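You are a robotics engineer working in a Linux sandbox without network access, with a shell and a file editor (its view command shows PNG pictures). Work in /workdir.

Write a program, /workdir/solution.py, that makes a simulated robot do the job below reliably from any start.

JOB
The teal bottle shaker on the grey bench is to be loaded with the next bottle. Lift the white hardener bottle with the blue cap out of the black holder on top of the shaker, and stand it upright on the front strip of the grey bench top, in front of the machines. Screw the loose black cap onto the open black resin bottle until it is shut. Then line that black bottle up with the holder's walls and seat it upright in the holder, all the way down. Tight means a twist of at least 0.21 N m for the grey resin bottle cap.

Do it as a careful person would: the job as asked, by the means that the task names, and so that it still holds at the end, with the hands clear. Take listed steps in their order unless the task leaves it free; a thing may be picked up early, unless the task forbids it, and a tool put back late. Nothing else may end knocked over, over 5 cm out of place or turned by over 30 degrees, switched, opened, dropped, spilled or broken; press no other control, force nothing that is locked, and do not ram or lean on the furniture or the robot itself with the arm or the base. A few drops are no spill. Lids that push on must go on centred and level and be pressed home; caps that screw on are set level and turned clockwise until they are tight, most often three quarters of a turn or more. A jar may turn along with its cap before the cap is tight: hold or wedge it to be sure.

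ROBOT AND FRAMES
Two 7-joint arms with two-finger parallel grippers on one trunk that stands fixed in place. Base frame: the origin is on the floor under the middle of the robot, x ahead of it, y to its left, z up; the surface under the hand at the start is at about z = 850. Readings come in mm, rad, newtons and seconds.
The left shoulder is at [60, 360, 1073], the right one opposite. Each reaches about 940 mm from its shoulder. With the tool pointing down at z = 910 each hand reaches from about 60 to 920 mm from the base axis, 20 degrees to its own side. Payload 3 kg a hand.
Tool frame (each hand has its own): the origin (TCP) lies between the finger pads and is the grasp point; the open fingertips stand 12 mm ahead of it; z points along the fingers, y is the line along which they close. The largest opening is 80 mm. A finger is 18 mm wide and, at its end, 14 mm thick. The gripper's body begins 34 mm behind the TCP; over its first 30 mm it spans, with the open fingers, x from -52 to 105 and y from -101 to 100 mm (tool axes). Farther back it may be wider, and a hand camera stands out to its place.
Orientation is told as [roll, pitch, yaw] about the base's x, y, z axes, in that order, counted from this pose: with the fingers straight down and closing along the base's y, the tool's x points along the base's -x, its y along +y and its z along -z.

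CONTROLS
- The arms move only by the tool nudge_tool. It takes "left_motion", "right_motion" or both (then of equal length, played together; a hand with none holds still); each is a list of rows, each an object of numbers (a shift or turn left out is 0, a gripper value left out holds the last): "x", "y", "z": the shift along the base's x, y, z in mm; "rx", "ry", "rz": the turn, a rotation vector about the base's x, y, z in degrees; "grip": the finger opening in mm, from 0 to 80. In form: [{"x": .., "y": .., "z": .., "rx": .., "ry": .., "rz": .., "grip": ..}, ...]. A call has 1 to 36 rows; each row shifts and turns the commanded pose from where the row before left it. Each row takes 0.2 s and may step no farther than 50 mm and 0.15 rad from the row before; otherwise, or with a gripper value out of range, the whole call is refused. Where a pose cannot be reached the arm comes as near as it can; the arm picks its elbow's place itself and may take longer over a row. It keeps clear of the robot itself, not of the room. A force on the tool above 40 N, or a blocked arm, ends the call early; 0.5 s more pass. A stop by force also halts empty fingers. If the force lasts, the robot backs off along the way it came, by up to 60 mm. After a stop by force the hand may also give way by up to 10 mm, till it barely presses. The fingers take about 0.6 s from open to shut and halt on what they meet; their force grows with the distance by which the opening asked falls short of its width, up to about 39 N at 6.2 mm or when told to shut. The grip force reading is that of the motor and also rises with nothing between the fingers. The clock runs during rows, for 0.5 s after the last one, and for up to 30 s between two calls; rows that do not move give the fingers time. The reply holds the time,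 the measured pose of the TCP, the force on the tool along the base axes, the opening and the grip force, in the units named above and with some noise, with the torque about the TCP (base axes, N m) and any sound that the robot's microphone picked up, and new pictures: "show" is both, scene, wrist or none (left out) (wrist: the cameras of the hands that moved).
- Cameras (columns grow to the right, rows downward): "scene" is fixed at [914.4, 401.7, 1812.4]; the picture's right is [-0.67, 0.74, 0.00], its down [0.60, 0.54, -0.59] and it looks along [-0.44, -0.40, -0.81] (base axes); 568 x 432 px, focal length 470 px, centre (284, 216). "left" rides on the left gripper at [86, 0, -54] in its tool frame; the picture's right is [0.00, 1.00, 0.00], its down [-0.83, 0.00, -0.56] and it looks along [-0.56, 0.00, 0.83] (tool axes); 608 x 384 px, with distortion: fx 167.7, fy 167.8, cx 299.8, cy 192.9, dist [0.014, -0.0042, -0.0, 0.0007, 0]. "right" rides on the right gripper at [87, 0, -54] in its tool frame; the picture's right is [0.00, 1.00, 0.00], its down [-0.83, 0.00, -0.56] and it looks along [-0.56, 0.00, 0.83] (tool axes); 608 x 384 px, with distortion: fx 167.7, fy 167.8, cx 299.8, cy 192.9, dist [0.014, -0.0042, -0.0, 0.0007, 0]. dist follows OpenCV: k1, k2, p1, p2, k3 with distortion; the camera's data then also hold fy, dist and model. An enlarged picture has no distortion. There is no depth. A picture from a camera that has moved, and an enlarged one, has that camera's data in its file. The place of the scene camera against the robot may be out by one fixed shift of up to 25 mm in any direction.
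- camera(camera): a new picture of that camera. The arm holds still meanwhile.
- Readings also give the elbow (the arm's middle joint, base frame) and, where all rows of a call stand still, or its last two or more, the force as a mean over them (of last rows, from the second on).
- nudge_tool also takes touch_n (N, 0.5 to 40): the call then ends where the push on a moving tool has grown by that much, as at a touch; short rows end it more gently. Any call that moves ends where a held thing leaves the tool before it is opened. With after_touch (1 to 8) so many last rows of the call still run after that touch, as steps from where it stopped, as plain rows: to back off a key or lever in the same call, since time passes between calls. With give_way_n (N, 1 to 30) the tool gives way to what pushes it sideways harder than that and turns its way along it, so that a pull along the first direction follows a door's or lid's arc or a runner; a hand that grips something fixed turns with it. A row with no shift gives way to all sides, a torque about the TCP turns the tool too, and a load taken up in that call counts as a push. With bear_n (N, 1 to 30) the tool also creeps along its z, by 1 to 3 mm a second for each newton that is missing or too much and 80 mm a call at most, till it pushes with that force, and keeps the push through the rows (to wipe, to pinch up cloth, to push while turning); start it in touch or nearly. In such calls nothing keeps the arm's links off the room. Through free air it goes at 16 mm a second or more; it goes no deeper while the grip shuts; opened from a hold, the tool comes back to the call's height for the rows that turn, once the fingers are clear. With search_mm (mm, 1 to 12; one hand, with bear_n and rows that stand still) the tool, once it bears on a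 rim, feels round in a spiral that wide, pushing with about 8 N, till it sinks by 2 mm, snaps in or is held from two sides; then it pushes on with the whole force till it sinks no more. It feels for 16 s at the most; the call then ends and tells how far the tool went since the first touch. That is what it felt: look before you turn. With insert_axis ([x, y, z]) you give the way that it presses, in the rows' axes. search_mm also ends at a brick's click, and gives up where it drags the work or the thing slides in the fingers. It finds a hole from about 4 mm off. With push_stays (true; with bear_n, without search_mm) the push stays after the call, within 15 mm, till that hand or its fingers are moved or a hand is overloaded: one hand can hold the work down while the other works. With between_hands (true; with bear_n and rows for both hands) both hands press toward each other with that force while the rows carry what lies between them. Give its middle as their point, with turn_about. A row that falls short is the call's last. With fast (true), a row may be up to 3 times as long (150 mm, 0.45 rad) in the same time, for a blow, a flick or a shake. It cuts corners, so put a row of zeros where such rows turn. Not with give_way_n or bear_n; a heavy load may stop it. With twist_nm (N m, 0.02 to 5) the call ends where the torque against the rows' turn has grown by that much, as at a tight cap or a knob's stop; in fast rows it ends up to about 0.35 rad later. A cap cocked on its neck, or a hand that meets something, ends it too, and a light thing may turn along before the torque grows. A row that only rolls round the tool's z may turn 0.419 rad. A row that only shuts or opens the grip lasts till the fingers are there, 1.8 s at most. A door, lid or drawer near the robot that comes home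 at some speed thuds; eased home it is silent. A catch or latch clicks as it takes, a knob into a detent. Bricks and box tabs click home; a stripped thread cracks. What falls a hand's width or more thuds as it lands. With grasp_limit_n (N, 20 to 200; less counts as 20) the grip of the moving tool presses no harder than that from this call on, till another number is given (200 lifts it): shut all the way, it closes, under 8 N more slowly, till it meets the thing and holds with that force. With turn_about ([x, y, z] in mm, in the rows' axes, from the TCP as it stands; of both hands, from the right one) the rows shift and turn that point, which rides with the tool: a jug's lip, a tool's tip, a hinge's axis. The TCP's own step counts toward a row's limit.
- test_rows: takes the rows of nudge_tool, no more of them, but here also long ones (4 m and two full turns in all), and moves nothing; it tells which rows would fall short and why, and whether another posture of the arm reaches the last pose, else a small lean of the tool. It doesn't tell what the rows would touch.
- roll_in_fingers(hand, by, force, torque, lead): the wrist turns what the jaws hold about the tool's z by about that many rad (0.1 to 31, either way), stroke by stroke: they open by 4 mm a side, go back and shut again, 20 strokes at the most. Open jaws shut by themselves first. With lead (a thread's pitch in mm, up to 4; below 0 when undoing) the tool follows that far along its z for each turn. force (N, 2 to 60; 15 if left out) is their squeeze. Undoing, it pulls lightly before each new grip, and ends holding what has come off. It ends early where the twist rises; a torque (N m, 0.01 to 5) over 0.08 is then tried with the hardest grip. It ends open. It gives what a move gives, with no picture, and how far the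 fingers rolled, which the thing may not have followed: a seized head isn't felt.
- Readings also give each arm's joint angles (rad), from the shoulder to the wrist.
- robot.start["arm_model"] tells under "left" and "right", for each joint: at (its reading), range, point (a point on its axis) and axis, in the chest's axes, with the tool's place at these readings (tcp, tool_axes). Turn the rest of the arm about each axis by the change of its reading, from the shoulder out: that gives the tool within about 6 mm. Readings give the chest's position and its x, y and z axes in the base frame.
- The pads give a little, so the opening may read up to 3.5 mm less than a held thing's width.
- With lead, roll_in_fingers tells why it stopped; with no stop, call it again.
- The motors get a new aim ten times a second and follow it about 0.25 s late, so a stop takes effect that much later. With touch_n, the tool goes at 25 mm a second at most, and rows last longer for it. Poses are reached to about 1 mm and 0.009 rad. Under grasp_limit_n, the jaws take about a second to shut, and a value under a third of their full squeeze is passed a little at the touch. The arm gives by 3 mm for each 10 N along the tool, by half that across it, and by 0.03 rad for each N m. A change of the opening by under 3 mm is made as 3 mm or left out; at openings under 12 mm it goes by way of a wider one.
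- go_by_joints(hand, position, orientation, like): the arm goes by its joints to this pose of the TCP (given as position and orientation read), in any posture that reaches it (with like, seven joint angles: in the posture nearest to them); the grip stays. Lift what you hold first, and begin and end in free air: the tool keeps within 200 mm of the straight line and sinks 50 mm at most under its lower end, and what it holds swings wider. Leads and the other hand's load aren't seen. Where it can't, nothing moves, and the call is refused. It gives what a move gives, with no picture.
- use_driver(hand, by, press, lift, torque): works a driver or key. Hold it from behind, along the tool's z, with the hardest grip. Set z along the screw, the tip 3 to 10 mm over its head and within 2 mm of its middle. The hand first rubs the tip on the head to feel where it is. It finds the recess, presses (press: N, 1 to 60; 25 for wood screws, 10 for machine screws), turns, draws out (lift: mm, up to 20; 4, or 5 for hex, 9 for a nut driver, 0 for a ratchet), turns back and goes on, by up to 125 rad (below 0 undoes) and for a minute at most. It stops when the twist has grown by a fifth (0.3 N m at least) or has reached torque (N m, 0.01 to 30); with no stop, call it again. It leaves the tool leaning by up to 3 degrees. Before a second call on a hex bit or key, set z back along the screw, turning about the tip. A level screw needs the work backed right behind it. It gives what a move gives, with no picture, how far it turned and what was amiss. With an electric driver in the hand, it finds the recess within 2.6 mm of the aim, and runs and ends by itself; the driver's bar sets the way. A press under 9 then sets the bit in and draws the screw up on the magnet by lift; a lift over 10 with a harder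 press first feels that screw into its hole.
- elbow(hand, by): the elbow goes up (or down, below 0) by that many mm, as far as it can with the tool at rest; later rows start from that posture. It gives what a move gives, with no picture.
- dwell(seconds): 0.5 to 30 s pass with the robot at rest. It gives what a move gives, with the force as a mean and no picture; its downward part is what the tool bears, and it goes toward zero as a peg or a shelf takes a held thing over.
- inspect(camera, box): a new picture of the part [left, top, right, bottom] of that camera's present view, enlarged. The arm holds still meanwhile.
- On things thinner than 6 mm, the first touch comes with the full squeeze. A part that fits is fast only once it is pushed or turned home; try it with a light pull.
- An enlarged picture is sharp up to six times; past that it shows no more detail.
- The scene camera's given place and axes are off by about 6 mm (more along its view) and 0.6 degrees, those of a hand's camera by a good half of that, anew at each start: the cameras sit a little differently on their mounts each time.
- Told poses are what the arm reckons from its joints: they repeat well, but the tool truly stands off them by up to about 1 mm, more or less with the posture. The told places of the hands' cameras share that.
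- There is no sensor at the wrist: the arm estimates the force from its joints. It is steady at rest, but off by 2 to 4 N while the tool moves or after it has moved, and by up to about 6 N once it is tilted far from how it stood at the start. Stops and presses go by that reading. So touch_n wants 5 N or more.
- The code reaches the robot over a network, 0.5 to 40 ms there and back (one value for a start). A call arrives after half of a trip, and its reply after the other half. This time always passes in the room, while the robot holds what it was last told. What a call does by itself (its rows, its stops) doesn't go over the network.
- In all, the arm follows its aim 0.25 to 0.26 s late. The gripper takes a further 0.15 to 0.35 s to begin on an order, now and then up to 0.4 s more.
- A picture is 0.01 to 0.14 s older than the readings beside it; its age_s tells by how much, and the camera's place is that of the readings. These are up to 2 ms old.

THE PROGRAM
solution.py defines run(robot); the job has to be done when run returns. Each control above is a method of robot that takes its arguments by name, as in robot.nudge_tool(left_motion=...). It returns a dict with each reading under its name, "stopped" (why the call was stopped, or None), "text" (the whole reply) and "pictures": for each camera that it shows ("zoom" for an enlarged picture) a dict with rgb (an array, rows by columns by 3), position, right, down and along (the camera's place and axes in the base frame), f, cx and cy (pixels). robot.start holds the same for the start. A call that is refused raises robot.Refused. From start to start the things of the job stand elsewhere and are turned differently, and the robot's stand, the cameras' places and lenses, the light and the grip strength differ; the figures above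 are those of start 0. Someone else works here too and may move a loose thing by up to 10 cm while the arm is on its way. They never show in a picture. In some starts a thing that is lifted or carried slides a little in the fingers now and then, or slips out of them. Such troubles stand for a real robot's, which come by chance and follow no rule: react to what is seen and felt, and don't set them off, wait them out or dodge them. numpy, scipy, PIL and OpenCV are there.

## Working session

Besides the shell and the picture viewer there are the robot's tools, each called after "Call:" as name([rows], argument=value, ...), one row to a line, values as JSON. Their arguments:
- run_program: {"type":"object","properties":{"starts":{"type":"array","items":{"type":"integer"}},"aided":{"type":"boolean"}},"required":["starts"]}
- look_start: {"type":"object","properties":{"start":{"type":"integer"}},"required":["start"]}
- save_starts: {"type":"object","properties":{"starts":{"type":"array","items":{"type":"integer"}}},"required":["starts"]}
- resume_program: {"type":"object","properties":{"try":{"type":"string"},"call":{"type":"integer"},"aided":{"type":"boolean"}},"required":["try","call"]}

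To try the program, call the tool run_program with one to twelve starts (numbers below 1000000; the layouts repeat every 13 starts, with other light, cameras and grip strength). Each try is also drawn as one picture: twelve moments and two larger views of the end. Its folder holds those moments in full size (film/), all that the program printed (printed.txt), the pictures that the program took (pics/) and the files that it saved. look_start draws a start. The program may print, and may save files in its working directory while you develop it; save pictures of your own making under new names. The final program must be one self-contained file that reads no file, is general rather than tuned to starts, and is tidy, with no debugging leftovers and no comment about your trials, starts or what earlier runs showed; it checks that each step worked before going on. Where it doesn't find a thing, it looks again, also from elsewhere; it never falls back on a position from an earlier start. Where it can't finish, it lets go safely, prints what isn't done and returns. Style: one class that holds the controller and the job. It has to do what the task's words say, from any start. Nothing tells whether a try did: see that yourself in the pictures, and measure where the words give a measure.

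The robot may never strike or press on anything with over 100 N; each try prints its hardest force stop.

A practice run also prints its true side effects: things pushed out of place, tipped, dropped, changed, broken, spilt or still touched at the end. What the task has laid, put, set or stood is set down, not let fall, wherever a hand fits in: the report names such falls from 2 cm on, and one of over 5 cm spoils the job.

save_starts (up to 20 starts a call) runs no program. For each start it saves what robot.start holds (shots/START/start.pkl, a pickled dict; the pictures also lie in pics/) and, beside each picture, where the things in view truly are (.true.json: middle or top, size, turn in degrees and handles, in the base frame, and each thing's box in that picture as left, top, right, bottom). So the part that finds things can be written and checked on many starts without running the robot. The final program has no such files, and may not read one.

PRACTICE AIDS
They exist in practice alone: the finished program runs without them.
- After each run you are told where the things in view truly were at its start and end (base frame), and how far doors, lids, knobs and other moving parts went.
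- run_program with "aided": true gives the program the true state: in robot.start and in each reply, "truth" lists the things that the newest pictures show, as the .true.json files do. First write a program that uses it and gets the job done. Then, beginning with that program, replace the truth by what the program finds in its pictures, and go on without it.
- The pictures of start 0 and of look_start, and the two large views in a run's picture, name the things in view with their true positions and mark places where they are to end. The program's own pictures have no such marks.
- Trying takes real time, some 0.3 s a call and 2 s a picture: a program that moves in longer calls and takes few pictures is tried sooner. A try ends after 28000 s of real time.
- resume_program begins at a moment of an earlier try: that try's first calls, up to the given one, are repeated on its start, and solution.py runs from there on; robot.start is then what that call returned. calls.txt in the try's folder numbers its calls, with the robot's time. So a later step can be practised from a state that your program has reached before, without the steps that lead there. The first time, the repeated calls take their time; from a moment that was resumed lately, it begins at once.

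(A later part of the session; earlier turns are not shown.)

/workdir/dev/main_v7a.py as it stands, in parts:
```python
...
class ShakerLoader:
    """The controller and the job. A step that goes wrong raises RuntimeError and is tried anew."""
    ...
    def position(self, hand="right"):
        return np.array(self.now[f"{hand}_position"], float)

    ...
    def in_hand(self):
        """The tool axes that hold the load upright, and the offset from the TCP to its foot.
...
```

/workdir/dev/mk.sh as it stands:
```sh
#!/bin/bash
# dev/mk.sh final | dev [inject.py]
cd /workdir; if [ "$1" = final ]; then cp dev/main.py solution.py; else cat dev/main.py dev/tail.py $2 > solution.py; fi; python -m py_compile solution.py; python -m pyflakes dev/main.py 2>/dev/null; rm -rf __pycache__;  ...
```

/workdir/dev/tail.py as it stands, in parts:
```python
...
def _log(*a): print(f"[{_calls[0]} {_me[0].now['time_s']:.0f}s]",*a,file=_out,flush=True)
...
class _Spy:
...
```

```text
truly, at the end (base frame, mm): hardener bottle middle [512.0, 236.0, 924.0], turned 129.0 degrees; resin bench front edge top [510.0, 360.0, 850.0], turned -90.0 degrees; grey resin bottle middle [741.0, -191.0, 1030.0], turned -90.0 degrees; bottle shaker holder well top [740.0, -190.0, 946.0], turned -90.0 degrees; hardener bottle cap middle [512.0, 236.0, 991.0], turned 129.0 degrees; sooty hot end middle [520.0, 150.0, 873.0], turned -90.0 degrees; ultrasonic cleaner lid middle [754.0, 130.0, 1005.0], turned to -0.0 degrees (shut 0.0, open 95.0); sooty hot end middle [520.0, 80.0, 873.0], turned -90.0 degrees; ultrasonic cleaner power switch middle [674.0, 200.0, 902.0], turned to -7.0 degrees (shut -7.0, open 7.0); ultrasonic cleaner clean button middle [674.0, 155.0, 898.0], slid to -0.0 (shut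 0.0, open 3.0); curing chamber door middle [662.0, 466.0, 1044.0], turned to 0.0 degrees (shut 0.0, open 110.0); washed resin rabbit middle [514.0, 510.0, 882.0], turned -90.0 degrees; washed resin castle middle [510.0, 410.0, 882.0], turned -90.0 degrees
truly, parts that move: ultrasonic cleaner lid turns from 0 (shut) to 95 (open) degrees: -0 at the start, -0 to -0 on the way, -0 at the end; ultrasonic cleaner power switch turns from -7 (shut) to 7 (open) degrees: -7 at the start, -7 to -7 on the way, -7 at the end; curing chamber door turns from 0 (shut) to 110 (open) degrees: 0 at the start, 0 to 0 on the way, 0 at the end; ultrasonic cleaner clean button slides from 0 (shut) to 3 (open) mm: -0 at the start, -0 to -0 on the way, -0 at the end; curing chamber cure button slides from 0 (shut) to 3 (open) mm: -0 at the start, -0 to -0 on the way, -0 at the end; bottle shaker mix button slides from 0 (shut) to 3 (open) mm: -0 at the start, -0 to -0 on the way, -0 at the end; bottle shaker holder slides from -8 (shut) to 8 (open) mm: -0 at the start, -0 to -0 on the way, -0 at the end; bottle shaker power switch turns from -7 (shut) to 7 (open) degrees: -7 at the start, -7 to -7 on the way, -7 at the end
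Could not seat the resin bottle in the holder: the resin bottle slipped out of the fingers
The shaker is loaded.

start 554: the program ran to its end; ended at 247 s after 154 calls; force stops 0; side effects: none; picture: runs/052_start554/film.png
truly, at the start (base frame, mm): hardener bottle middle [740.0, -190.0, 1020.0], turned 90.0 degrees; resin bench front edge top [510.0, 360.0, 850.0], turned -90.0 degrees; grey resin bottle middle [532.0, -93.0, 934.0], turned 99.0 degrees; ultrasonic cleaner lid middle [754.0, 130.0, 1005.0], turned to -0.0 degrees (shut 0.0, open 95.0); hardener bottle cap middle [740.0, -190.0, 1087.0], turned 90.0 degrees; stirring stick middle [646.0, -460.0, 920.0], turned 90.0 degrees; stirrer pot middle [630.0, -460.0, 890.0], turned 90.0 degrees; bottle shaker plug middle [690.0, -345.0, 882.0], turned 90.0 degrees; mixing cup middle [520.0, -530.0, 893.0], turned -110.0 degrees; grey resin bottle cap middle [500.0, -250.0, 860.0], turned 90.0 degrees; ultrasonic cleaner clean button middle [674.0, 155.0, 898.0], slid to -0.0 (shut 0.0, open 3.0); ultrasonic cleaner power switch middle [674.0, 200.0, 902.0], turned to -7.0 degrees (shut -7.0, open 7.0); bottle shaker holder middle [740.0, -190.0, 960.0], slid to -0.0 (shut -8.0, open 8.0); bottle shaker mix button middle [645.0, -175.0, 898.0], slid to -0.0 (shut 0.0, open 3.0); vacuum pot power switch middle [725.0, -495.0, 905.0], turned to -7.0 degrees (shut -7.0, open 7.0); sooty hot end middle [520.0, 150.0, 873.0], turned -90.0 degrees
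truly, at the end (base frame, mm): hardener bottle middle [509.0, 235.0, 924.0], turned 129.0 degrees; resin bench front edge top [510.0, 360.0, 850.0], turned -90.0 degrees; grey resin bottle middle [741.0, -190.0, 1030.0], turned 91.0 degrees; hardener bottle cap middle [509.0, 235.0, 991.0], turned 129.0 degrees; sooty hot end middle [520.0, 150.0, 873.0], turned -90.0 degrees; ultrasonic cleaner lid middle [754.0, 130.0, 1005.0], turned to -0.0 degrees (shut 0.0, open 95.0); sooty hot end middle [520.0, 80.0, 873.0], turned -90.0 degrees; ultrasonic cleaner power switch middle [674.0, 200.0, 902.0], turned to -7.0 degrees (shut -7.0, open 7.0); ultrasonic cleaner clean button middle [674.0, 155.0, 898.0], slid to -0.0 (shut 0.0, open 3.0); curing chamber door middle [662.0, 466.0, 1044.0], turned to 0.0 degrees (shut 0.0, open 110.0); washed resin rabbit middle [514.0, 510.0, 882.0], turned -90.0 degrees; washed resin castle middle [510.0, 410.0, 882.0], turned -90.0 degrees
truly, parts that move: ultrasonic cleaner lid turns from 0 (shut) to 95 (open) degrees: -0 at the start, -0 to -0 on the way, -0 at the end; ultrasonic cleaner clean button slides from 0 (shut) to 3 (open) mm: -0 at the start, -0 to -0 on the way, -0 at the end; ultrasonic cleaner power switch turns from -7 (shut) to 7 (open) degrees: -7 at the start, -7 to -7 on the way, -7 at the end; bottle shaker holder slides from -8 (shut) to 8 (open) mm: -0 at the start, -0.1 to -0 on the way, -0.1 at the end; bottle shaker mix button slides from 0 (shut) to 3 (open) mm: -0 at the start, -0 to -0 on the way, -0 at the end; vacuum pot power switch turns from -7 (shut) to 7 (open) degrees: -7 at the start, -7 to -7 on the way, -7 at the end; bottle shaker power switch turns from -7 (shut) to 7 (open) degrees: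 -7 at the start, -7 to -7 on the way, -7 at the end; vacuum pot lid turns from 0 (shut) to 100 (open) degrees: -0 at the start, -0 to -0 on the way, -0 at the end
The shaker is loaded.

start 555: the program ran to its end; ended at 238 s after 150 calls; force stops 0; side effects: none; picture: runs/052_start555/film.png
truly, at the start (base frame, mm): hardener bottle middle [740.0, -190.0, 1020.0], turned 90.0 degrees; resin bench front edge top [510.0, 360.0, 850.0], turned -90.0 degrees; grey resin bottle middle [514.0, -119.0, 934.0], turned 30.0 degrees; ultrasonic cleaner lid middle [754.0, 130.0, 1005.0], turned to -0.0 degrees (shut 0.0, open 95.0); hardener bottle cap middle [740.0, -190.0, 1087.0], turned 90.0 degrees; stirring stick middle [646.0, -460.0, 920.0], turned 90.0 degrees; ultrasonic cleaner power switch middle [673.0, 200.0, 902.0], turned to -7.0 degrees (shut -7.0, open 7.0); ultrasonic cleaner clean button middle [674.0, 155.0, 898.0], slid to -0.0 (shut 0.0, open 3.0); grey resin bottle cap middle [500.0, -250.0, 860.0], turned 90.0 degrees; stirrer pot middle [630.0, -460.0, 890.0], turned 90.0 degrees; bottle shaker plug middle [690.0, -345.0, 882.0], turned 90.0 degrees; mixing cup middle [520.0, -530.0, 893.0], turned -110.0 degrees; bottle shaker holder middle [740.0, -190.0, 960.0], slid to -0.0 (shut -8.0, open 8.0); bottle shaker mix button middle [645.0, -175.0, 898.0], slid to -0.0 (shut 0.0, open 3.0); sooty hot end middle [520.0, 150.0, 873.0], turned -90.0 degrees; curing chamber door middle [662.0, 466.0, 1044.0], turned to 0.0 degrees (shut 0.0, open 110.0)
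truly, at the end (base frame, mm): hardener bottle middle [513.0, 242.0, 924.0], turned 129.0 degrees; resin bench front edge top [510.0, 360.0, 850.0], turned -90.0 degrees; grey resin bottle middle [742.0, -189.0, 1030.0], turned -1.0 degrees; hardener bottle cap middle [513.0, 242.0, 991.0], turned 129.0 degrees; sooty hot end middle [520.0, 150.0, 873.0], turned -90.0 degrees; ultrasonic cleaner lid middle [754.0, 130.0, 1005.0], turned to -0.0 degrees (shut 0.0, open 95.0); sooty hot end middle [520.0, 80.0, 873.0], turned -90.0 degrees; ultrasonic cleaner power switch middle [673.0, 200.0, 902.0], turned to -7.0 degrees (shut -7.0, open 7.0); ultrasonic cleaner clean button middle [674.0, 155.0, 898.0], slid to -0.0 (shut 0.0, open 3.0); curing chamber door middle [662.0, 466.0, 1044.0], turned to 0.0 degrees (shut 0.0, open 110.0); washed resin rabbit middle [514.0, 510.0, 882.0], turned -90.0 degrees; washed resin castle middle [510.0, 410.0, 882.0], turned -90.0 degrees
truly, parts that move: ultrasonic cleaner lid turns from 0 (shut) to 95 (open) degrees: -0 at the start, -0 to -0 on the way, -0 at the end; ultrasonic cleaner power switch turns from -7 (shut) to 7 (open) degrees: -7 at the start, -7 to -7 on the way, -7 at the end; ultrasonic cleaner clean button slides from 0 (shut) to 3 (open) mm: -0 at the start, -0 to -0 on the way, -0 at the end; bottle shaker holder slides from -8 (shut) to 8 (open) mm: -0 at the start, -0 to 0.3 on the way, 0.3 at the end; bottle shaker mix button slides from 0 (shut) to 3 (open) mm: -0 at the start, -0 to -0 on the way, -0 at the end; curing chamber door turns from 0 (shut) to 110 (open) degrees: 0 at the start, 0 to 0 on the way, 0 at the end; vacuum pot power switch turns from -7 (shut) to 7 (open) degrees: -7 at the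 start, -7 to -7 on the way, -7 at the end; bottle shaker power switch turns from -7 (shut) to 7 (open) degrees: -7 at the start, -7 to -7 on the way, -7 at the end
The shaker is loaded.

start 556: the program ran to its end; ended at 317 s after 191 calls; force stops 0; side effects: none; picture: runs/052_start556/film.png
truly, at the start (base frame, mm): hardener bottle middle [840.0, -190.0, 1020.0], turned 90.0 degrees; resin bench front edge top [610.0, 360.0, 850.0], turned -90.0 degrees; grey resin bottle middle [616.0, -84.0, 934.0], turned 171.0 degrees; hardener bottle cap middle [840.0, -190.0, 1087.0], turned 90.0 degrees; sooty hot end middle [620.0, 150.0, 873.0], turned -90.0 degrees; sooty hot end middle [620.0, 80.0, 873.0], turned -90.0 degrees; ultrasonic cleaner lid middle [854.0, 130.0, 1005.0], turned to -0.0 degrees (shut 0.0, open 95.0); grey resin bottle cap middle [600.0, -250.0, 860.0], turned 90.0 degrees; ultrasonic cleaner power switch middle [774.0, 200.0, 902.0], turned to -7.0 degrees (shut -7.0, open 7.0); ultrasonic cleaner clean button middle [774.0, 155.0, 898.0], slid to -0.0 (shut 0.0, open 3.0); curing chamber door middle [762.0, 466.0, 1044.0], turned to 0.0 degrees (shut 0.0, open 110.0); stirring stick middle [746.0, -460.0, 920.0], turned 90.0 degrees; washed resin castle middle [610.0, 410.0, 882.0], turned -90.0 degrees; bottle shaker mix button middle [745.0, -175.0, 898.0], slid to -0.0 (shut 0.0, open 3.0); bottle shaker holder middle [840.0, -190.0, 960.0], slid to -0.0 (shut -8.0, open 8.0); bottle shaker power switch middle [745.0, -135.0, 902.0], turned to -7.0 degrees (shut -7.0, open 7.0)
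truly, at the end (base frame, mm): hardener bottle middle [592.0, 214.0, 924.0], turned 120.0 degrees; resin bench front edge top [610.0, 360.0, 850.0], turned -90.0 degrees; grey resin bottle middle [842.0, -190.0, 1030.0], turned -179.0 degrees; bottle shaker holder well top [840.0, -190.0, 946.0], turned -90.0 degrees; hardener bottle cap middle [592.0, 214.0, 991.0], turned 120.0 degrees; sooty hot end middle [620.0, 150.0, 873.0], turned -90.0 degrees; sooty hot end middle [620.0, 80.0, 873.0], turned -90.0 degrees; ultrasonic cleaner lid middle [854.0, 130.0, 1005.0], turned to -0.0 degrees (shut 0.0, open 95.0); ultrasonic cleaner clean button middle [774.0, 155.0, 898.0], slid to -0.0 (shut 0.0, open 3.0); ultrasonic cleaner power switch middle [774.0, 200.0, 902.0], turned to -7.0 degrees (shut -7.0, open 7.0)
truly, parts that move: ultrasonic cleaner lid turns from 0 (shut) to 95 (open) degrees: -0 at the start, -0 to -0 on the way, -0 at the end; ultrasonic cleaner power switch turns from -7 (shut) to 7 (open) degrees: -7 at the start, -7 to -7 on the way, -7 at the end; ultrasonic cleaner clean button slides from 0 (shut) to 3 (open) mm: -0 at the start, -0 to -0 on the way, -0 at the end; curing chamber door turns from 0 (shut) to 110 (open) degrees: 0 at the start, 0 to 0 on the way, 0 at the end; bottle shaker mix button slides from 0 (shut) to 3 (open) mm: -0 at the start, -0 to -0 on the way, -0 at the end; bottle shaker holder slides from -8 (shut) to 8 (open) mm: -0 at the start, -0 to 0.2 on the way, -0 at the end; bottle shaker power switch turns from -7 (shut) to 7 (open) degrees: -7 at the start, -7 to -7 on the way, -7 at the end; vacuum pot power switch turns from -7 (shut) to 7 (open) degrees: -7 at the start, -7 to -7 on the way, -7 at the end
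Could not stand the hardener on the front strip: the hardener does not stand where it is expected
Could not screw the cap onto the resin bottle: the black cap slipped out of the fingers
Could not seat the resin bottle in the holder: the resin bottle slipped out of the fingers
The shaker is loaded.

start 557: the program ran to its end; ended at 243 s after 154 calls; force stops 0; side effects: none; picture: runs/052_start557/film.png
truly, at the start (base frame, mm): hardener bottle middle [835.0, -236.0, 1020.0], turned 173.0 degrees; resin bench front edge top [610.0, 310.0, 850.0], turned -90.0 degrees; grey resin bottle middle [608.0, -156.0, 934.0], turned -88.0 degrees; bottle shaker holder well top [840.0, -240.0, 946.0], turned -90.0 degrees; grey resin bottle cap middle [600.0, -300.0, 860.0], turned 90.0 degrees; hardener bottle cap middle [835.0, -236.0, 1087.0], turned 173.0 degrees; sooty hot end middle [620.0, 100.0, 873.0], turned -90.0 degrees; sooty hot end middle [620.0, 30.0, 873.0], turned -90.0 degrees; bottle shaker mix button middle [745.0, -225.0, 898.0], slid to -0.0 (shut 0.0, open 3.0); bottle shaker power switch middle [745.0, -185.0, 902.0], turned to -7.0 degrees (shut -7.0, open 7.0); mixing cup middle [620.0, -580.0, 893.0], turned -110.0 degrees; stirring stick middle [747.0, -510.0, 920.0], turned 90.0 degrees; curing chamber door middle [762.0, 416.0, 1044.0], turned to 0.0 degrees (shut 0.0, open 110.0); ultrasonic cleaner lid middle [854.0, 80.0, 1005.0], turned to -0.0 degrees (shut 0.0, open 95.0); ultrasonic cleaner power switch middle [773.0, 150.0, 902.0], turned to -7.0 degrees (shut -7.0, open 7.0); bottle shaker plug middle [790.0, -395.0, 882.0], turned 90.0 degrees
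truly, at the end (base frame, mm): hardener bottle middle [612.0, 188.0, 924.0], turned -152.0 degrees; resin bench front edge top [610.0, 310.0, 850.0], turned -90.0 degrees; grey resin bottle middle [842.0, -240.0, 1030.0], turned -90.0 degrees; bottle shaker holder well top [840.0, -240.0, 946.0], turned -90.0 degrees; hardener bottle cap middle [612.0, 188.0, 991.0], turned -152.0 degrees; sooty hot end middle [620.0, 100.0, 873.0], turned -90.0 degrees; sooty hot end middle [620.0, 30.0, 873.0], turned -90.0 degrees; ultrasonic cleaner lid middle [854.0, 80.0, 1005.0], turned to -0.0 degrees (shut 0.0, open 95.0); ultrasonic cleaner power switch middle [773.0, 150.0, 902.0], turned to -7.0 degrees (shut -7.0, open 7.0); ultrasonic cleaner clean button middle [774.0, 105.0, 898.0], slid to -0.0 (shut 0.0, open 3.0); curing chamber door middle [762.0, 416.0, 1044.0], turned to 0.0 degrees (shut 0.0, open 110.0)
truly, parts that move: bottle shaker mix button slides from 0 (shut) to 3 (open) mm: -0 at the start, -0 to -0 on the way, -0 at the end; bottle shaker power switch turns from -7 (shut) to 7 (open) degrees: -7 at the start, -7 to -7 on the way, -7 at the end; curing chamber door turns from 0 (shut) to 110 (open) degrees: 0 at the start, 0 to 0 on the way, 0 at the end; ultrasonic cleaner lid turns from 0 (shut) to 95 (open) degrees: -0 at the start, -0 to -0 on the way, -0 at the end; ultrasonic cleaner power switch turns from -7 (shut) to 7 (open) degrees: -7 at the start, -7 to -7 on the way, -7 at the end; ultrasonic cleaner clean button slides from 0 (shut) to 3 (open) mm: -0 at the start, -0 to -0 on the way, -0 at the end; bottle shaker holder slides from -8 (shut) to 8 (open) mm: -0 at the start, -0 to -0 on the way, 0 at the end; curing chamber cure button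 slides from 0 (shut) to 3 (open) mm: -0 at the start, -0 to -0 on the way, -0 at the end
The shaker is loaded.

start 558: the program ran to its end; ended at 242 s after 284 calls; force stops 0; side effects: grey resin/cap tipped; grey resin/cap on the floor; picture: runs/052_start558/film.png
truly, at the start (base frame, mm): hardener bottle middle [790.0, -140.0, 1020.0], turned 90.0 degrees; resin bench front edge top [560.0, 410.0, 850.0], turned -90.0 degrees; grey resin bottle middle [562.0, -35.0, 934.0], turned 48.0 degrees; grey resin bottle cap middle [550.0, -200.0, 860.0], turned 90.0 degrees; hardener bottle cap middle [790.0, -140.0, 1087.0], turned 90.0 degrees; ultrasonic cleaner lid middle [804.0, 180.0, 1005.0], turned to -0.0 degrees (shut 0.0, open 95.0); stirring stick middle [696.0, -410.0, 920.0], turned 90.0 degrees; mixing cup middle [570.0, -480.0, 893.0], turned -110.0 degrees; sooty hot end middle [570.0, 200.0, 873.0], turned -90.0 degrees; bottle shaker mix button middle [695.0, -125.0, 898.0], slid to -0.0 (shut 0.0, open 3.0); stirrer pot middle [680.0, -410.0, 890.0], turned 90.0 degrees; sooty hot end middle [570.0, 130.0, 873.0], turned -90.0 degrees; bottle shaker plug middle [740.0, -295.0, 882.0], turned 90.0 degrees; ultrasonic cleaner power switch middle [723.0, 250.0, 902.0], turned to -7.0 degrees (shut -7.0, open 7.0); ultrasonic cleaner clean button middle [724.0, 205.0, 898.0], slid to -0.0 (shut 0.0, open 3.0); bottle shaker power switch middle [695.0, -85.0, 902.0], turned to -7.0 degrees (shut -7.0, open 7.0)
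truly, at the end (base frame, mm): hardener bottle middle [562.0, 289.0, 924.0], turned 126.0 degrees; resin bench front edge top [560.0, 410.0, 850.0], turned -90.0 degrees; grey resin bottle middle [562.0, -35.0, 934.0], turned 48.0 degrees; bottle shaker mix button middle [695.0, -125.0, 898.0], slid to -0.0 (shut 0.0, open 3.0); bottle shaker power switch middle [695.0, -85.0, 902.0], turned to -7.0 degrees (shut -7.0, open 7.0); bottle shaker holder middle [790.0, -140.0, 960.0], slid to 0.0 (shut -8.0, open 8.0); bottle shaker plug middle [740.0, -295.0, 882.0], turned 90.0 degrees; bottle shaker middle [790.0, -140.0, 892.0], turned -90.0 degrees; stirring stick middle [696.0, -410.0, 920.0], turned 90.0 degrees; washed resin rabbit middle [564.0, 560.0, 882.0], turned -90.0 degrees; hardener bottle cap middle [562.0, 289.0, 991.0], turned 126.0 degrees
truly, parts that move: ultrasonic cleaner lid turns from 0 (shut) to 95 (open) degrees: -0 at the start, -0 to -0 on the way, -0 at the end; bottle shaker mix button slides from 0 (shut) to 3 (open) mm: -0 at the start, -0 to -0 on the way, -0 at the end; ultrasonic cleaner power switch turns from -7 (shut) to 7 (open) degrees: -7 at the start, -7 to -7 on the way, -7 at the end; ultrasonic cleaner clean button slides from 0 (shut) to 3 (open) mm: -0 at the start, -0 to -0 on the way, -0 at the end; bottle shaker power switch turns from -7 (shut) to 7 (open) degrees: -7 at the start, -7 to -7 on the way, -7 at the end; bottle shaker holder slides from -8 (shut) to 8 (open) mm: -0 at the start, -0 to -0 on the way, 0 at the end; vacuum pot power switch turns from -7 (shut) to 7 (open) degrees: -7 at the start, -7 to -7 on the way, -7 at the end; curing chamber door turns from 0 (shut) to 110 (open) degrees: 0 at the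 start, 0 to 0 on the way, 0 at the end
Could not screw the cap onto the resin bottle: the black cap slipped out of the fingers
Could not screw the cap onto the resin bottle: the black cap is not to be found
Could not screw the cap onto the resin bottle: the black cap is not to be found
Could not screw the cap onto the resin bottle: the black cap is not to be found
Could not screw the cap onto the resin bottle: the black cap is not to be found
Could not screw the cap onto the resin bottle: the black cap is not to be found
Could not screw the cap onto the resin bottle: the black cap is not to be found
Could not screw the cap onto the resin bottle: the black cap is not to be found
Not done: screw the cap onto the resin bottle; seat the resin bottle in the holder; see that the hardener still stands on the strip

start 559: the program ran to its end; ended at 253 s after 149 calls; force stops 0; side effects: none; picture: runs/052_start559/film.png
truly, at the start (base frame, mm): hardener bottle middle [789.0, -198.0, 1020.0], turned -97.0 degrees; resin bench front edge top [560.0, 360.0, 850.0], turned -90.0 degrees; grey resin bottle middle [589.0, -120.0, 934.0], turned 54.0 degrees; ultrasonic cleaner lid middle [804.0, 130.0, 1005.0], turned to -0.0 degrees (shut 0.0, open 95.0); grey resin bottle cap middle [550.0, -250.0, 860.0], turned 90.0 degrees; curing chamber door middle [712.0, 466.0, 1044.0], turned to 0.0 degrees (shut 0.0, open 110.0); hardener bottle cap middle [789.0, -198.0, 1087.0], turned -97.0 degrees; ultrasonic cleaner power switch middle [724.0, 200.0, 902.0], turned to -7.0 degrees (shut -7.0, open 7.0); ultrasonic cleaner clean button middle [724.0, 155.0, 898.0], slid to -0.0 (shut 0.0, open 3.0); mixing cup middle [570.0, -530.0, 893.0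], turned -110.0 degrees; sooty hot end middle [570.0, 150.0, 873.0], turned -90.0 degrees; stirring stick middle [696.0, -460.0, 920.0], turned 90.0 degrees; bottle shaker mix button middle [695.0, -175.0, 898.0], slid to -0.0 (shut 0.0, open 3.0); sooty hot end middle [570.0, 80.0, 873.0], turned -90.0 degrees; bottle shaker power switch middle [695.0, -135.0, 902.0], turned to -7.0 degrees (shut -7.0, open 7.0); stirrer pot middle [680.0, -460.0, 890.0], turned 90.0 degrees
truly, at the end (base frame, mm): hardener bottle middle [564.0, 242.0, 924.0], turned -59.0 degrees; resin bench front edge top [560.0, 360.0, 850.0], turned -90.0 degrees; grey resin bottle middle [790.0, -190.0, 1030.0], turned 89.0 degrees; hardener bottle cap middle [564.0, 242.0, 991.0], turned -59.0 degrees; sooty hot end middle [570.0, 150.0, 873.0], turned -90.0 degrees; sooty hot end middle [570.0, 80.0, 873.0], turned -90.0 degrees; ultrasonic cleaner lid middle [804.0, 130.0, 1005.0], turned to -0.0 degrees (shut 0.0, open 95.0); ultrasonic cleaner clean button middle [724.0, 155.0, 898.0], slid to -0.0 (shut 0.0, open 3.0); ultrasonic cleaner power switch middle [724.0, 200.0, 902.0], turned to -7.0 degrees (shut -7.0, open 7.0); curing chamber door middle [712.0, 466.0, 1044.0], turned to 0.0 degrees (shut 0.0, open 110.0); washed resin rabbit middle [564.0, 510.0, 882.0], turned -90.0 degrees
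truly, parts that move: ultrasonic cleaner lid turns from 0 (shut) to 95 (open) degrees: -0 at the start, -0 to -0 on the way, -0 at the end; curing chamber door turns from 0 (shut) to 110 (open) degrees: 0 at the start, 0 to 0 on the way, 0 at the end; ultrasonic cleaner power switch turns from -7 (shut) to 7 (open) degrees: -7 at the start, -7 to -7 on the way, -7 at the end; ultrasonic cleaner clean button slides from 0 (shut) to 3 (open) mm: -0 at the start, -0 to -0 on the way, -0 at the end; bottle shaker mix button slides from 0 (shut) to 3 (open) mm: -0 at the start, -0 to -0 on the way, -0 at the end; bottle shaker power switch turns from -7 (shut) to 7 (open) degrees: -7 at the start, -7 to -7 on the way, -7 at the end; bottle shaker holder slides from -8 (shut) to 8 (open) mm: -0 at the start, -0 to -0 on the way, 0 at the end; vacuum pot power switch turns from -7 (shut) to 7 (open) degrees: -7 at the start, -7 to -7 on the way, -7 at the end
The shaker is loaded.

start 560: the program ran to its end; ended at 231 s after 147 calls; force stops 0; side effects: none; picture: runs/052_start560/film.png
truly, at the start (base frame, mm): hardener bottle middle [840.0, -190.0, 1020.0], turned 90.0 degrees; resin bench front edge top [610.0, 360.0, 850.0], turned -90.0 degrees; grey resin bottle middle [631.0, -104.0, 934.0], turned 169.0 degrees; ultrasonic cleaner lid middle [854.0, 130.0, 1005.0], turned to -0.0 degrees (shut 0.0, open 95.0); sooty hot end middle [620.0, 150.0, 873.0], turned -90.0 degrees; grey resin bottle cap middle [600.0, -250.0, 860.0], turned 90.0 degrees; sooty hot end middle [620.0, 80.0, 873.0], turned -90.0 degrees; ultrasonic cleaner power switch middle [773.0, 200.0, 902.0], turned to -7.0 degrees (shut -7.0, open 7.0); ultrasonic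 cleaner clean button middle [774.0, 155.0, 898.0], slid to -0.0 (shut 0.0, open 3.0); hardener bottle cap middle [840.0, -190.0, 1087.0], turned 90.0 degrees; curing chamber door middle [762.0, 466.0, 1044.0], turned to 0.0 degrees (shut 0.0, open 110.0); bottle shaker mix button middle [745.0, -175.0, 898.0], slid to -0.0 (shut 0.0, open 3.0); bottle shaker power switch middle [745.0, -135.0, 902.0], turned to -7.0 degrees (shut -7.0, open 7.0)
truly, at the end (base frame, mm): hardener bottle middle [610.0, 237.0, 924.0], turned 125.0 degrees; resin bench front edge top [610.0, 360.0, 850.0], turned -90.0 degrees; grey resin bottle middle [840.0, -190.0, 1030.0], turned -179.0 degrees; bottle shaker holder well top [840.0, -190.0, 946.0], turned -90.0 degrees; hardener bottle cap middle [610.0, 237.0, 991.0], turned 125.0 degrees; sooty hot end middle [620.0, 150.0, 873.0], turned -90.0 degrees; sooty hot end middle [620.0, 80.0, 873.0], turned -90.0 degrees; ultrasonic cleaner lid middle [854.0, 130.0, 1005.0], turned to -0.0 degrees (shut 0.0, open 95.0); ultrasonic cleaner clean button middle [774.0, 155.0, 898.0], slid to -0.0 (shut 0.0, open 3.0); ultrasonic cleaner power switch middle [773.0, 200.0, 902.0], turned to -7.0 degrees (shut -7.0, open 7.0)
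truly, parts that move: ultrasonic cleaner lid turns from 0 (shut) to 95 (open) degrees: -0 at the start, -0 to -0 on the way, -0 at the end; ultrasonic cleaner power switch turns from -7 (shut) to 7 (open) degrees: -7 at the start, -7 to -7 on the way, -7 at the end; ultrasonic cleaner clean button slides from 0 (shut) to 3 (open) mm: -0 at the start, -0 to -0 on the way, -0 at the end; curing chamber door turns from 0 (shut) to 110 (open) degrees: 0 at the start, 0 to 0 on the way, 0 at the end; bottle shaker mix button slides from 0 (shut) to 3 (open) mm: -0 at the start, -0 to -0 on the way, -0 at the end; bottle shaker power switch turns from -7 (shut) to 7 (open) degrees: -7 at the start, -7 to -7 on the way, -7 at the end; bottle shaker holder slides from -8 (shut) to 8 (open) mm: -0 at the start, -0 to -0 on the way, 0 at the end; vacuum pot power switch turns from -7 (shut) to 7 (open) degrees: -7 at the start, -7 to -7 on the way, -7 at the end
The shaker is loaded.

start 561: the program ran to its end; ended at 237 s after 148 calls; force stops 0; side effects: none; picture: runs/052_start561/film.png
truly, at the start (base frame, mm): hardener bottle middle [790.0, -190.0, 1020.0], turned 90.0 degrees; resin bench front edge top [560.0, 360.0, 850.0], turned -90.0 degrees; grey resin bottle middle [565.0, -104.0, 934.0], turned -26.0 degrees; hardener bottle cap middle [790.0, -190.0, 1087.0], turned 90.0 degrees; grey resin bottle cap middle [550.0, -250.0, 860.0], turned 90.0 degrees; bottle shaker mix button middle [695.0, -175.0, 898.0], slid to -0.0 (shut 0.0, open 3.0); bottle shaker power switch middle [695.0, -135.0, 902.0], turned to -7.0 degrees (shut -7.0, open 7.0); bottle shaker holder middle [790.0, -190.0, 960.0], slid to -0.0 (shut -8.0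, open 8.0); stirring stick middle [696.0, -460.0, 920.0], turned 90.0 degrees; sooty hot end middle [570.0, 80.0, 873.0], turned -90.0 degrees; bottle shaker plug middle [740.0, -345.0, 882.0], turned 90.0 degrees; sooty hot end middle [570.0, 150.0, 873.0], turned -90.0 degrees; ultrasonic cleaner lid middle [804.0, 130.0, 1005.0], turned to -0.0 degrees (shut 0.0, open 95.0); mixing cup middle [570.0, -530.0, 893.0], turned -110.0 degrees; stirrer pot middle [680.0, -460.0, 890.0], turned 90.0 degrees; bottle shaker middle [790.0, -190.0, 892.0], turned -90.0 degrees
truly, at the end (base frame, mm): hardener bottle middle [561.0, 239.0, 924.0], turned 127.0 degrees; resin bench front edge top [560.0, 360.0, 850.0], turned -90.0 degrees; grey resin bottle middle [791.0, -191.0, 1030.0], turned 1.0 degrees; hardener bottle cap middle [561.0, 239.0, 991.0], turned 127.0 degrees; sooty hot end middle [570.0, 150.0, 873.0], turned -90.0 degrees; sooty hot end middle [570.0, 80.0, 873.0], turned -90.0 degrees; ultrasonic cleaner lid middle [804.0, 130.0, 1005.0], turned to -0.0 degrees (shut 0.0, open 95.0); ultrasonic cleaner clean button middle [724.0, 155.0, 898.0], slid to -0.0 (shut 0.0, open 3.0); ultrasonic cleaner power switch middle [723.0, 200.0, 902.0], turned to -7.0 degrees (shut -7.0, open 7.0); curing chamber door middle [712.0, 466.0, 1044.0], turned to 0.0 degrees (shut 0.0, open 110.0); washed resin rabbit middle [564.0, 510.0, 882.0], turned -90.0 degrees
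truly, parts that move: bottle shaker mix button slides from 0 (shut) to 3 (open) mm: -0 at the start, -0 to -0 on the way, -0 at the end; bottle shaker power switch turns from -7 (shut) to 7 (open) degrees: -7 at the start, -7 to -7 on the way, -7 at the end; bottle shaker holder slides from -8 (shut) to 8 (open) mm: -0 at the start, -0 to 0.2 on the way, 0.2 at the end; ultrasonic cleaner lid turns from 0 (shut) to 95 (open) degrees: -0 at the start, -0 to -0 on the way, -0 at the end; ultrasonic cleaner clean button slides from 0 (shut) to 3 (open) mm: -0 at the start, -0 to -0 on the way, -0 at the end; ultrasonic cleaner power switch turns from -7 (shut) to 7 (open) degrees: -7 at the start, -7 to -7 on the way, -7 at the end; curing chamber door turns from 0 (shut) to 110 (open) degrees: 0 at the start, 0 to 0 on the way, 0 at the end; vacuum pot power switch turns from -7 (shut) to 7 (open) degrees: -7 at the start, -7 to -7 on the way, -7 at the end
The shaker is loaded.
```

View /workdir/runs/052_start558/film.png

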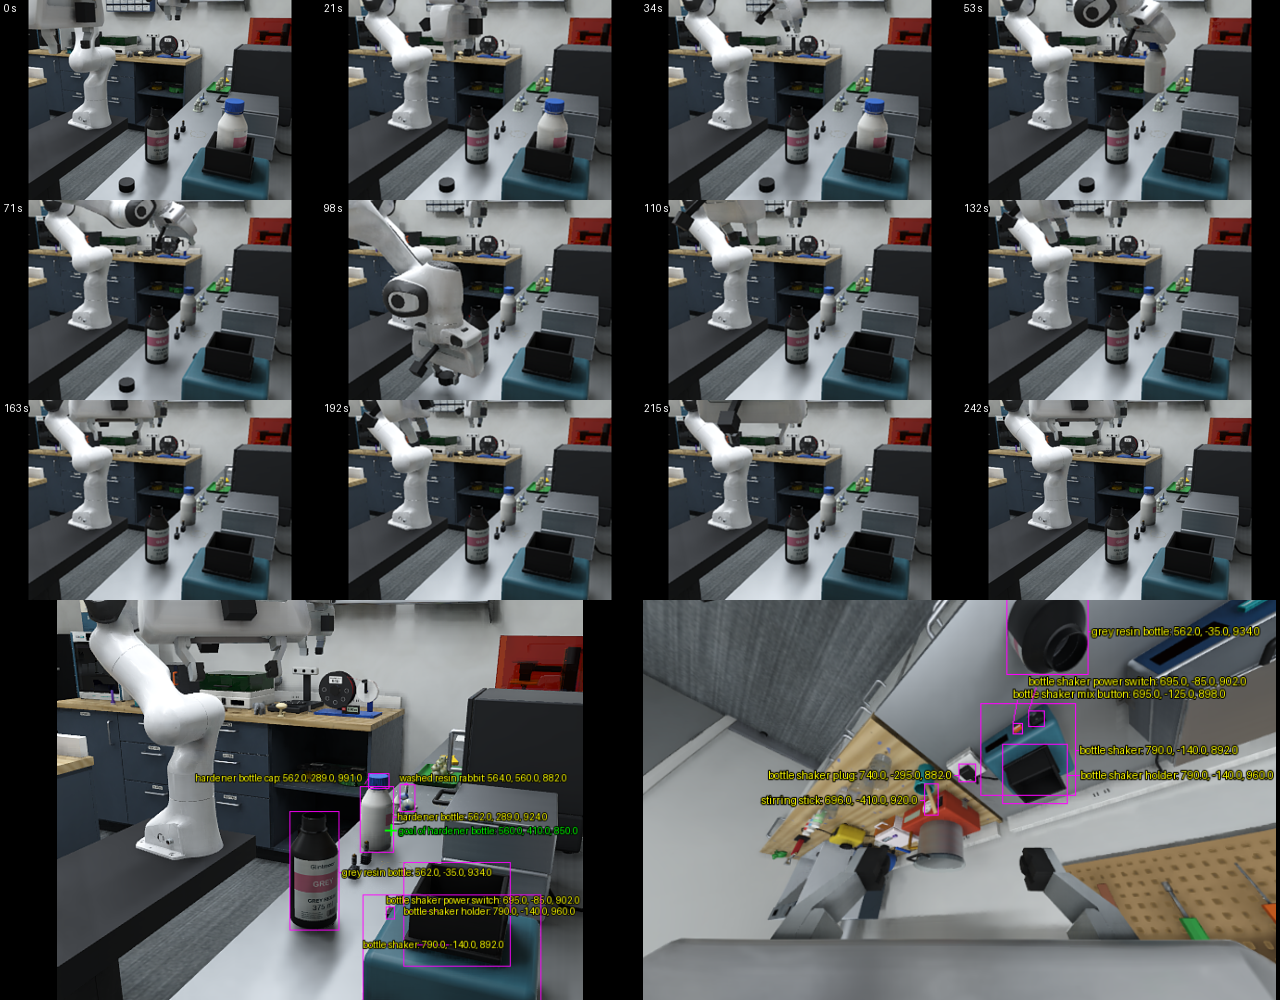

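View /workdir/runs/052_start556/film.png

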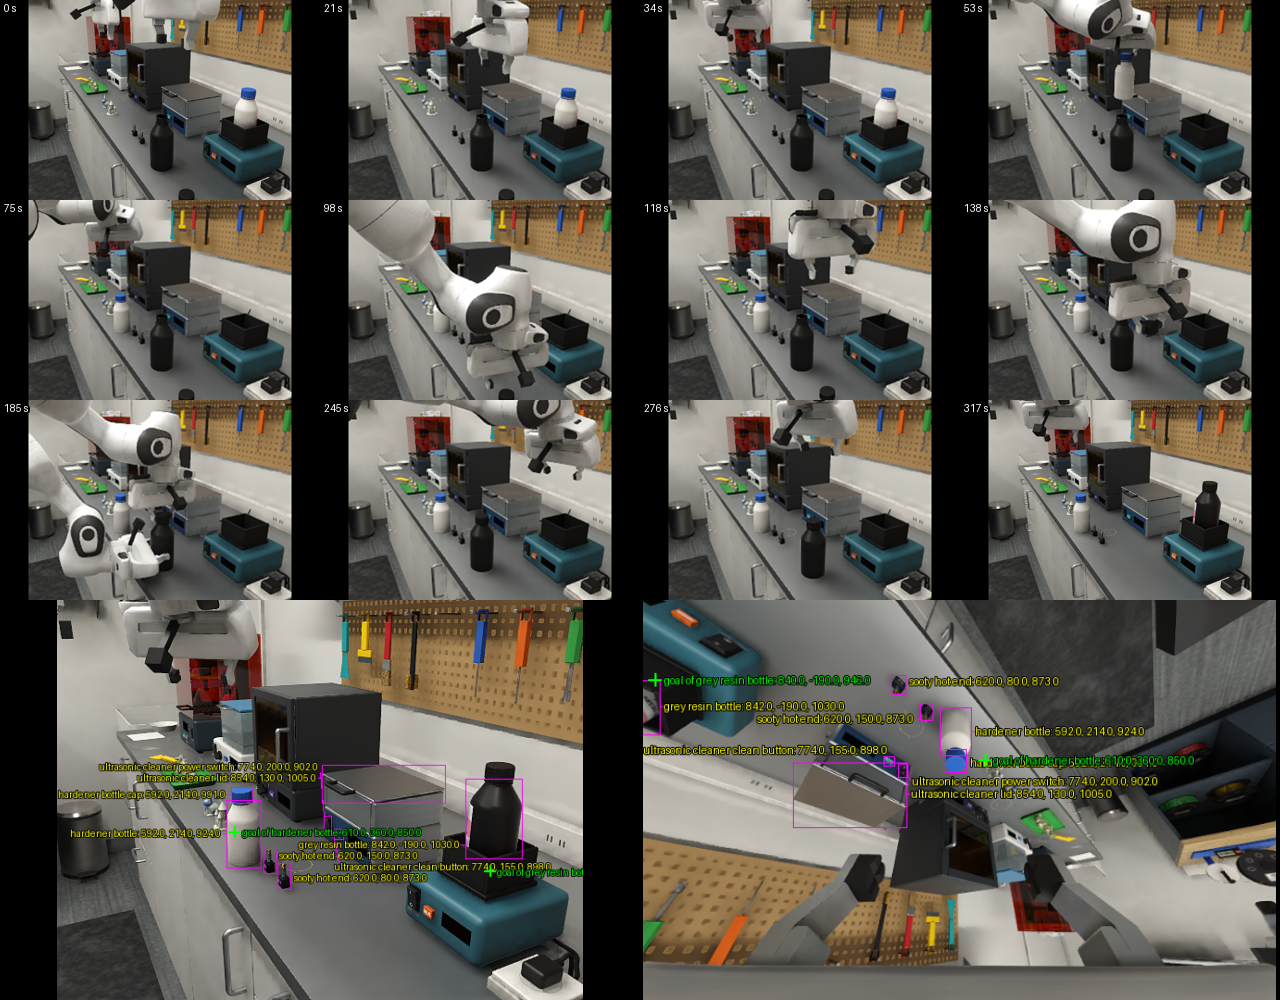

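```bash
cd /workdir; sed -n 44,86p runs/052_start556/calls.txt | tr '\n' ';'; echo; echo; sed -n 60,85p runs/052_start558/calls.txt | tr '\n' ';'; echo; ls runs/052_start556/pics | sed -n 28,60p | grep png | tr '\n' ' '; echo; cat runs/052_start556/printed.txt
```

```text
44 43.1 s camera;45 43.2 s inspect;46 45.7 s nudge_tool;47 47.4 s nudge_tool;48 48.8 s nudge_tool;49 50.3 s nudge_tool;50 53.2 s nudge_tool;51 55.3 s nudge_tool;52 56.7 s nudge_tool;53 57.6 s nudge_tool;54 57.6 s camera;55 57.6 s inspect;56 60.9 s nudge_tool;57 62.0 s nudge_tool;58 63.5 s nudge_tool;59 70.2 s nudge_tool;60 71.7 s nudge_tool;61 73.2 s nudge_tool;62 73.2 s camera;63 73.3 s inspect;64 75.3 s nudge_tool;65 77.4 s nudge_tool;66 77.4 s camera;67 77.5 s inspect;68 81.7 s nudge_tool;69 81.7 s camera;70 81.8 s inspect;71 83.8 s nudge_tool;72 85.1 s nudge_tool;73 85.1 s camera;74 85.2 s inspect;75 86.7 s nudge_tool;76 98.3 s nudge_tool;77 98.3 s camera;78 98.3 s inspect;79 100.9 s nudge_tool;80 102.8 s nudge_tool;81 104.4 s nudge_tool;82 106.1 s nudge_tool;83 108.1 s dwell;84 111.2 s nudge_tool;85 112.9 s nudge_tool;86 113.0 s camera;

60 68.9 s camera;61 69.0 s inspect;62 71.1 s nudge_tool;63 76.1 s nudge_tool;64 76.1 s camera;65 76.1 s inspect;66 78.1 s nudge_tool;67 79.5 s nudge_tool;68 79.5 s camera;69 79.5 s inspect;70 81.0 s nudge_tool;71 92.6 s nudge_tool;72 92.6 s camera;73 92.7 s inspect;74 95.2 s nudge_tool;75 96.9 s nudge_tool;76 98.2 s nudge_tool;77 100.4 s nudge_tool;78 101.9 s nudge_tool;79 103.6 s nudge_tool;80 105.7 s dwell;81 107.6 s nudge_tool;82 109.9 s nudge_tool;83 109.9 s camera;84 110.4 s inspect;85 110.6 s inspect;
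019_right.png 020_zoom.png 025_right.png 026_zoom.png 027_right.png 028_zoom.png 033_right.png 034_zoom.png 035_right.png 036_zoom.png 039_right.png 040_zoom.png 043_right.png 045_right.png 046_zoom.png 050_right.png 051_zoom.png 
Could not stand the hardener on the front strip: the hardener does not stand where it is expected
Could not screw the cap onto the resin bottle: the black cap slipped out of the fingers
Could not seat the resin bottle in the holder: the resin bottle slipped out of the fingers
The shaker is loaded.
```

```bash
cd /workdir; cat > /tmp/inj.py <<'E'

def run(robot):
    me=_me[0]=ShakerLoader(_Spy(robot)); me.load=me.hardener
    me.holder=np.array([840.,-190,946]); me.spot=np.array([611.,237,850])
    _log('tcp',me.position(),np.degrees(me.now['right_orientation']),me.now['right_grip_width'])
    rotation,offset=me.in_hand()
    _log('turn',np.degrees(Rotation.from_matrix(rotation@me.rotation().T).as_rotvec()),'offset',offset,_truth.get('hardener bottle'),_truth.get('hardener bottle cap'))
E
dev/mk.sh dev /tmp/inj.py
```

```text
1194 solution.py
```

Call:
resume_program(try="052_start556", call=53, aided=true)

```text
start 556: the program ran to its end; ended at 58 s after 2 calls; force stops 0; side effects: epoxy b/cap is still touched; picture: runs/053_start556/film.png
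truly, at the start (base frame, mm): hardener bottle middle [840.0, -190.0, 1020.0], turned 90.0 degrees; resin bench front edge top [610.0, 360.0, 850.0], turned -90.0 degrees; grey resin bottle middle [616.0, -84.0, 934.0], turned 171.0 degrees; hardener bottle cap middle [840.0, -190.0, 1087.0], turned 90.0 degrees; sooty hot end middle [620.0, 150.0, 873.0], turned -90.0 degrees; sooty hot end middle [620.0, 80.0, 873.0], turned -90.0 degrees; ultrasonic cleaner lid middle [854.0, 130.0, 1005.0], turned to -0.0 degrees (shut 0.0, open 95.0); grey resin bottle cap middle [600.0, -250.0, 860.0], turned 90.0 degrees; ultrasonic cleaner power switch middle [774.0, 200.0, 902.0], turned to -7.0 degrees (shut -7.0, open 7.0); ultrasonic cleaner clean button middle [774.0, 155.0, 898.0], slid to -0.0 (shut 0.0, open 3.0); curing chamber door middle [762.0, 466.0, 1044.0], turned to 0.0 degrees (shut 0.0, open 110.0); stirring stick middle [746.0, -460.0, 920.0], turned 90.0 degrees; washed resin castle middle [610.0, 410.0, 882.0], turned -90.0 degrees; bottle shaker mix button middle [745.0, -175.0, 898.0], slid to -0.0 (shut 0.0, open 3.0); bottle shaker holder middle [840.0, -190.0, 960.0], slid to -0.0 (shut -8.0, open 8.0); bottle shaker power switch middle [745.0, -135.0, 902.0], turned to -7.0 degrees (shut -7.0, open 7.0)
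truly, at the end (base frame, mm): hardener bottle middle [612.0, 241.0, 986.0], turned 128.0 degrees; resin bench front edge top [610.0, 360.0, 850.0], turned -90.0 degrees; grey resin bottle middle [616.0, -84.0, 934.0], turned 171.0 degrees; hardener bottle cap middle [614.0, 239.0, 1053.0], turned 128.0 degrees; sooty hot end middle [620.0, 150.0, 873.0], turned -90.0 degrees; ultrasonic cleaner power switch middle [774.0, 200.0, 902.0], turned to -7.0 degrees (shut -7.0, open 7.0); ultrasonic cleaner clean button middle [774.0, 155.0, 898.0], slid to -0.0 (shut 0.0, open 3.0); sooty hot end middle [620.0, 80.0, 873.0], turned -90.0 degrees; washed resin castle middle [610.0, 410.0, 882.0], turned -90.0 degrees; ultrasonic cleaner lid middle [854.0, 130.0, 1005.0], turned to -0.0 degrees (shut 0.0, open 95.0); curing chamber door middle [762.0, 466.0, 1044.0], turned to 0.0 degrees (shut 0.0, open 110.0); curing chamber cure button middle [755.0, 462.0, 896.0], slid to -0.0 (shut 0.0, open 3.0); washed resin rabbit middle [614.0, 510.0, 882.0], turned -90.0 degrees; curing chamber min dial middle [750.0, 515.0, 896.0], turned to 0.0 degrees (shut 0.0, open 120.0); curing chamber power switch middle [755.0, 570.0, 902.0], turned to -7.0 degrees (shut -7.0, open 7.0); bottle shaker power switch middle [745.0, -135.0, 902.0], turned to -7.0 degrees (shut -7.0, open 7.0)
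truly, parts that move: ultrasonic cleaner lid turns from 0 (shut) to 95 (open) degrees: -0 at the start, -0 to -0 on the way, -0 at the end; ultrasonic cleaner power switch turns from -7 (shut) to 7 (open) degrees: -7 at the start, -7 to -7 on the way, -7 at the end; ultrasonic cleaner clean button slides from 0 (shut) to 3 (open) mm: -0 at the start, -0 to -0 on the way, -0 at the end; curing chamber door turns from 0 (shut) to 110 (open) degrees: 0 at the start, 0 to 0 on the way, 0 at the end; bottle shaker mix button slides from 0 (shut) to 3 (open) mm: -0 at the start, -0 to -0 on the way, -0 at the end; bottle shaker holder slides from -8 (shut) to 8 (open) mm: -0 at the start, -0 to 0.2 on the way, -0 at the end; bottle shaker power switch turns from -7 (shut) to 7 (open) degrees: -7 at the start, -7 to -7 on the way, -7 at the end; vacuum pot power switch turns from -7 (shut) to 7 (open) degrees: -7 at the start, -7 to -7 on the way, -7 at the end
```

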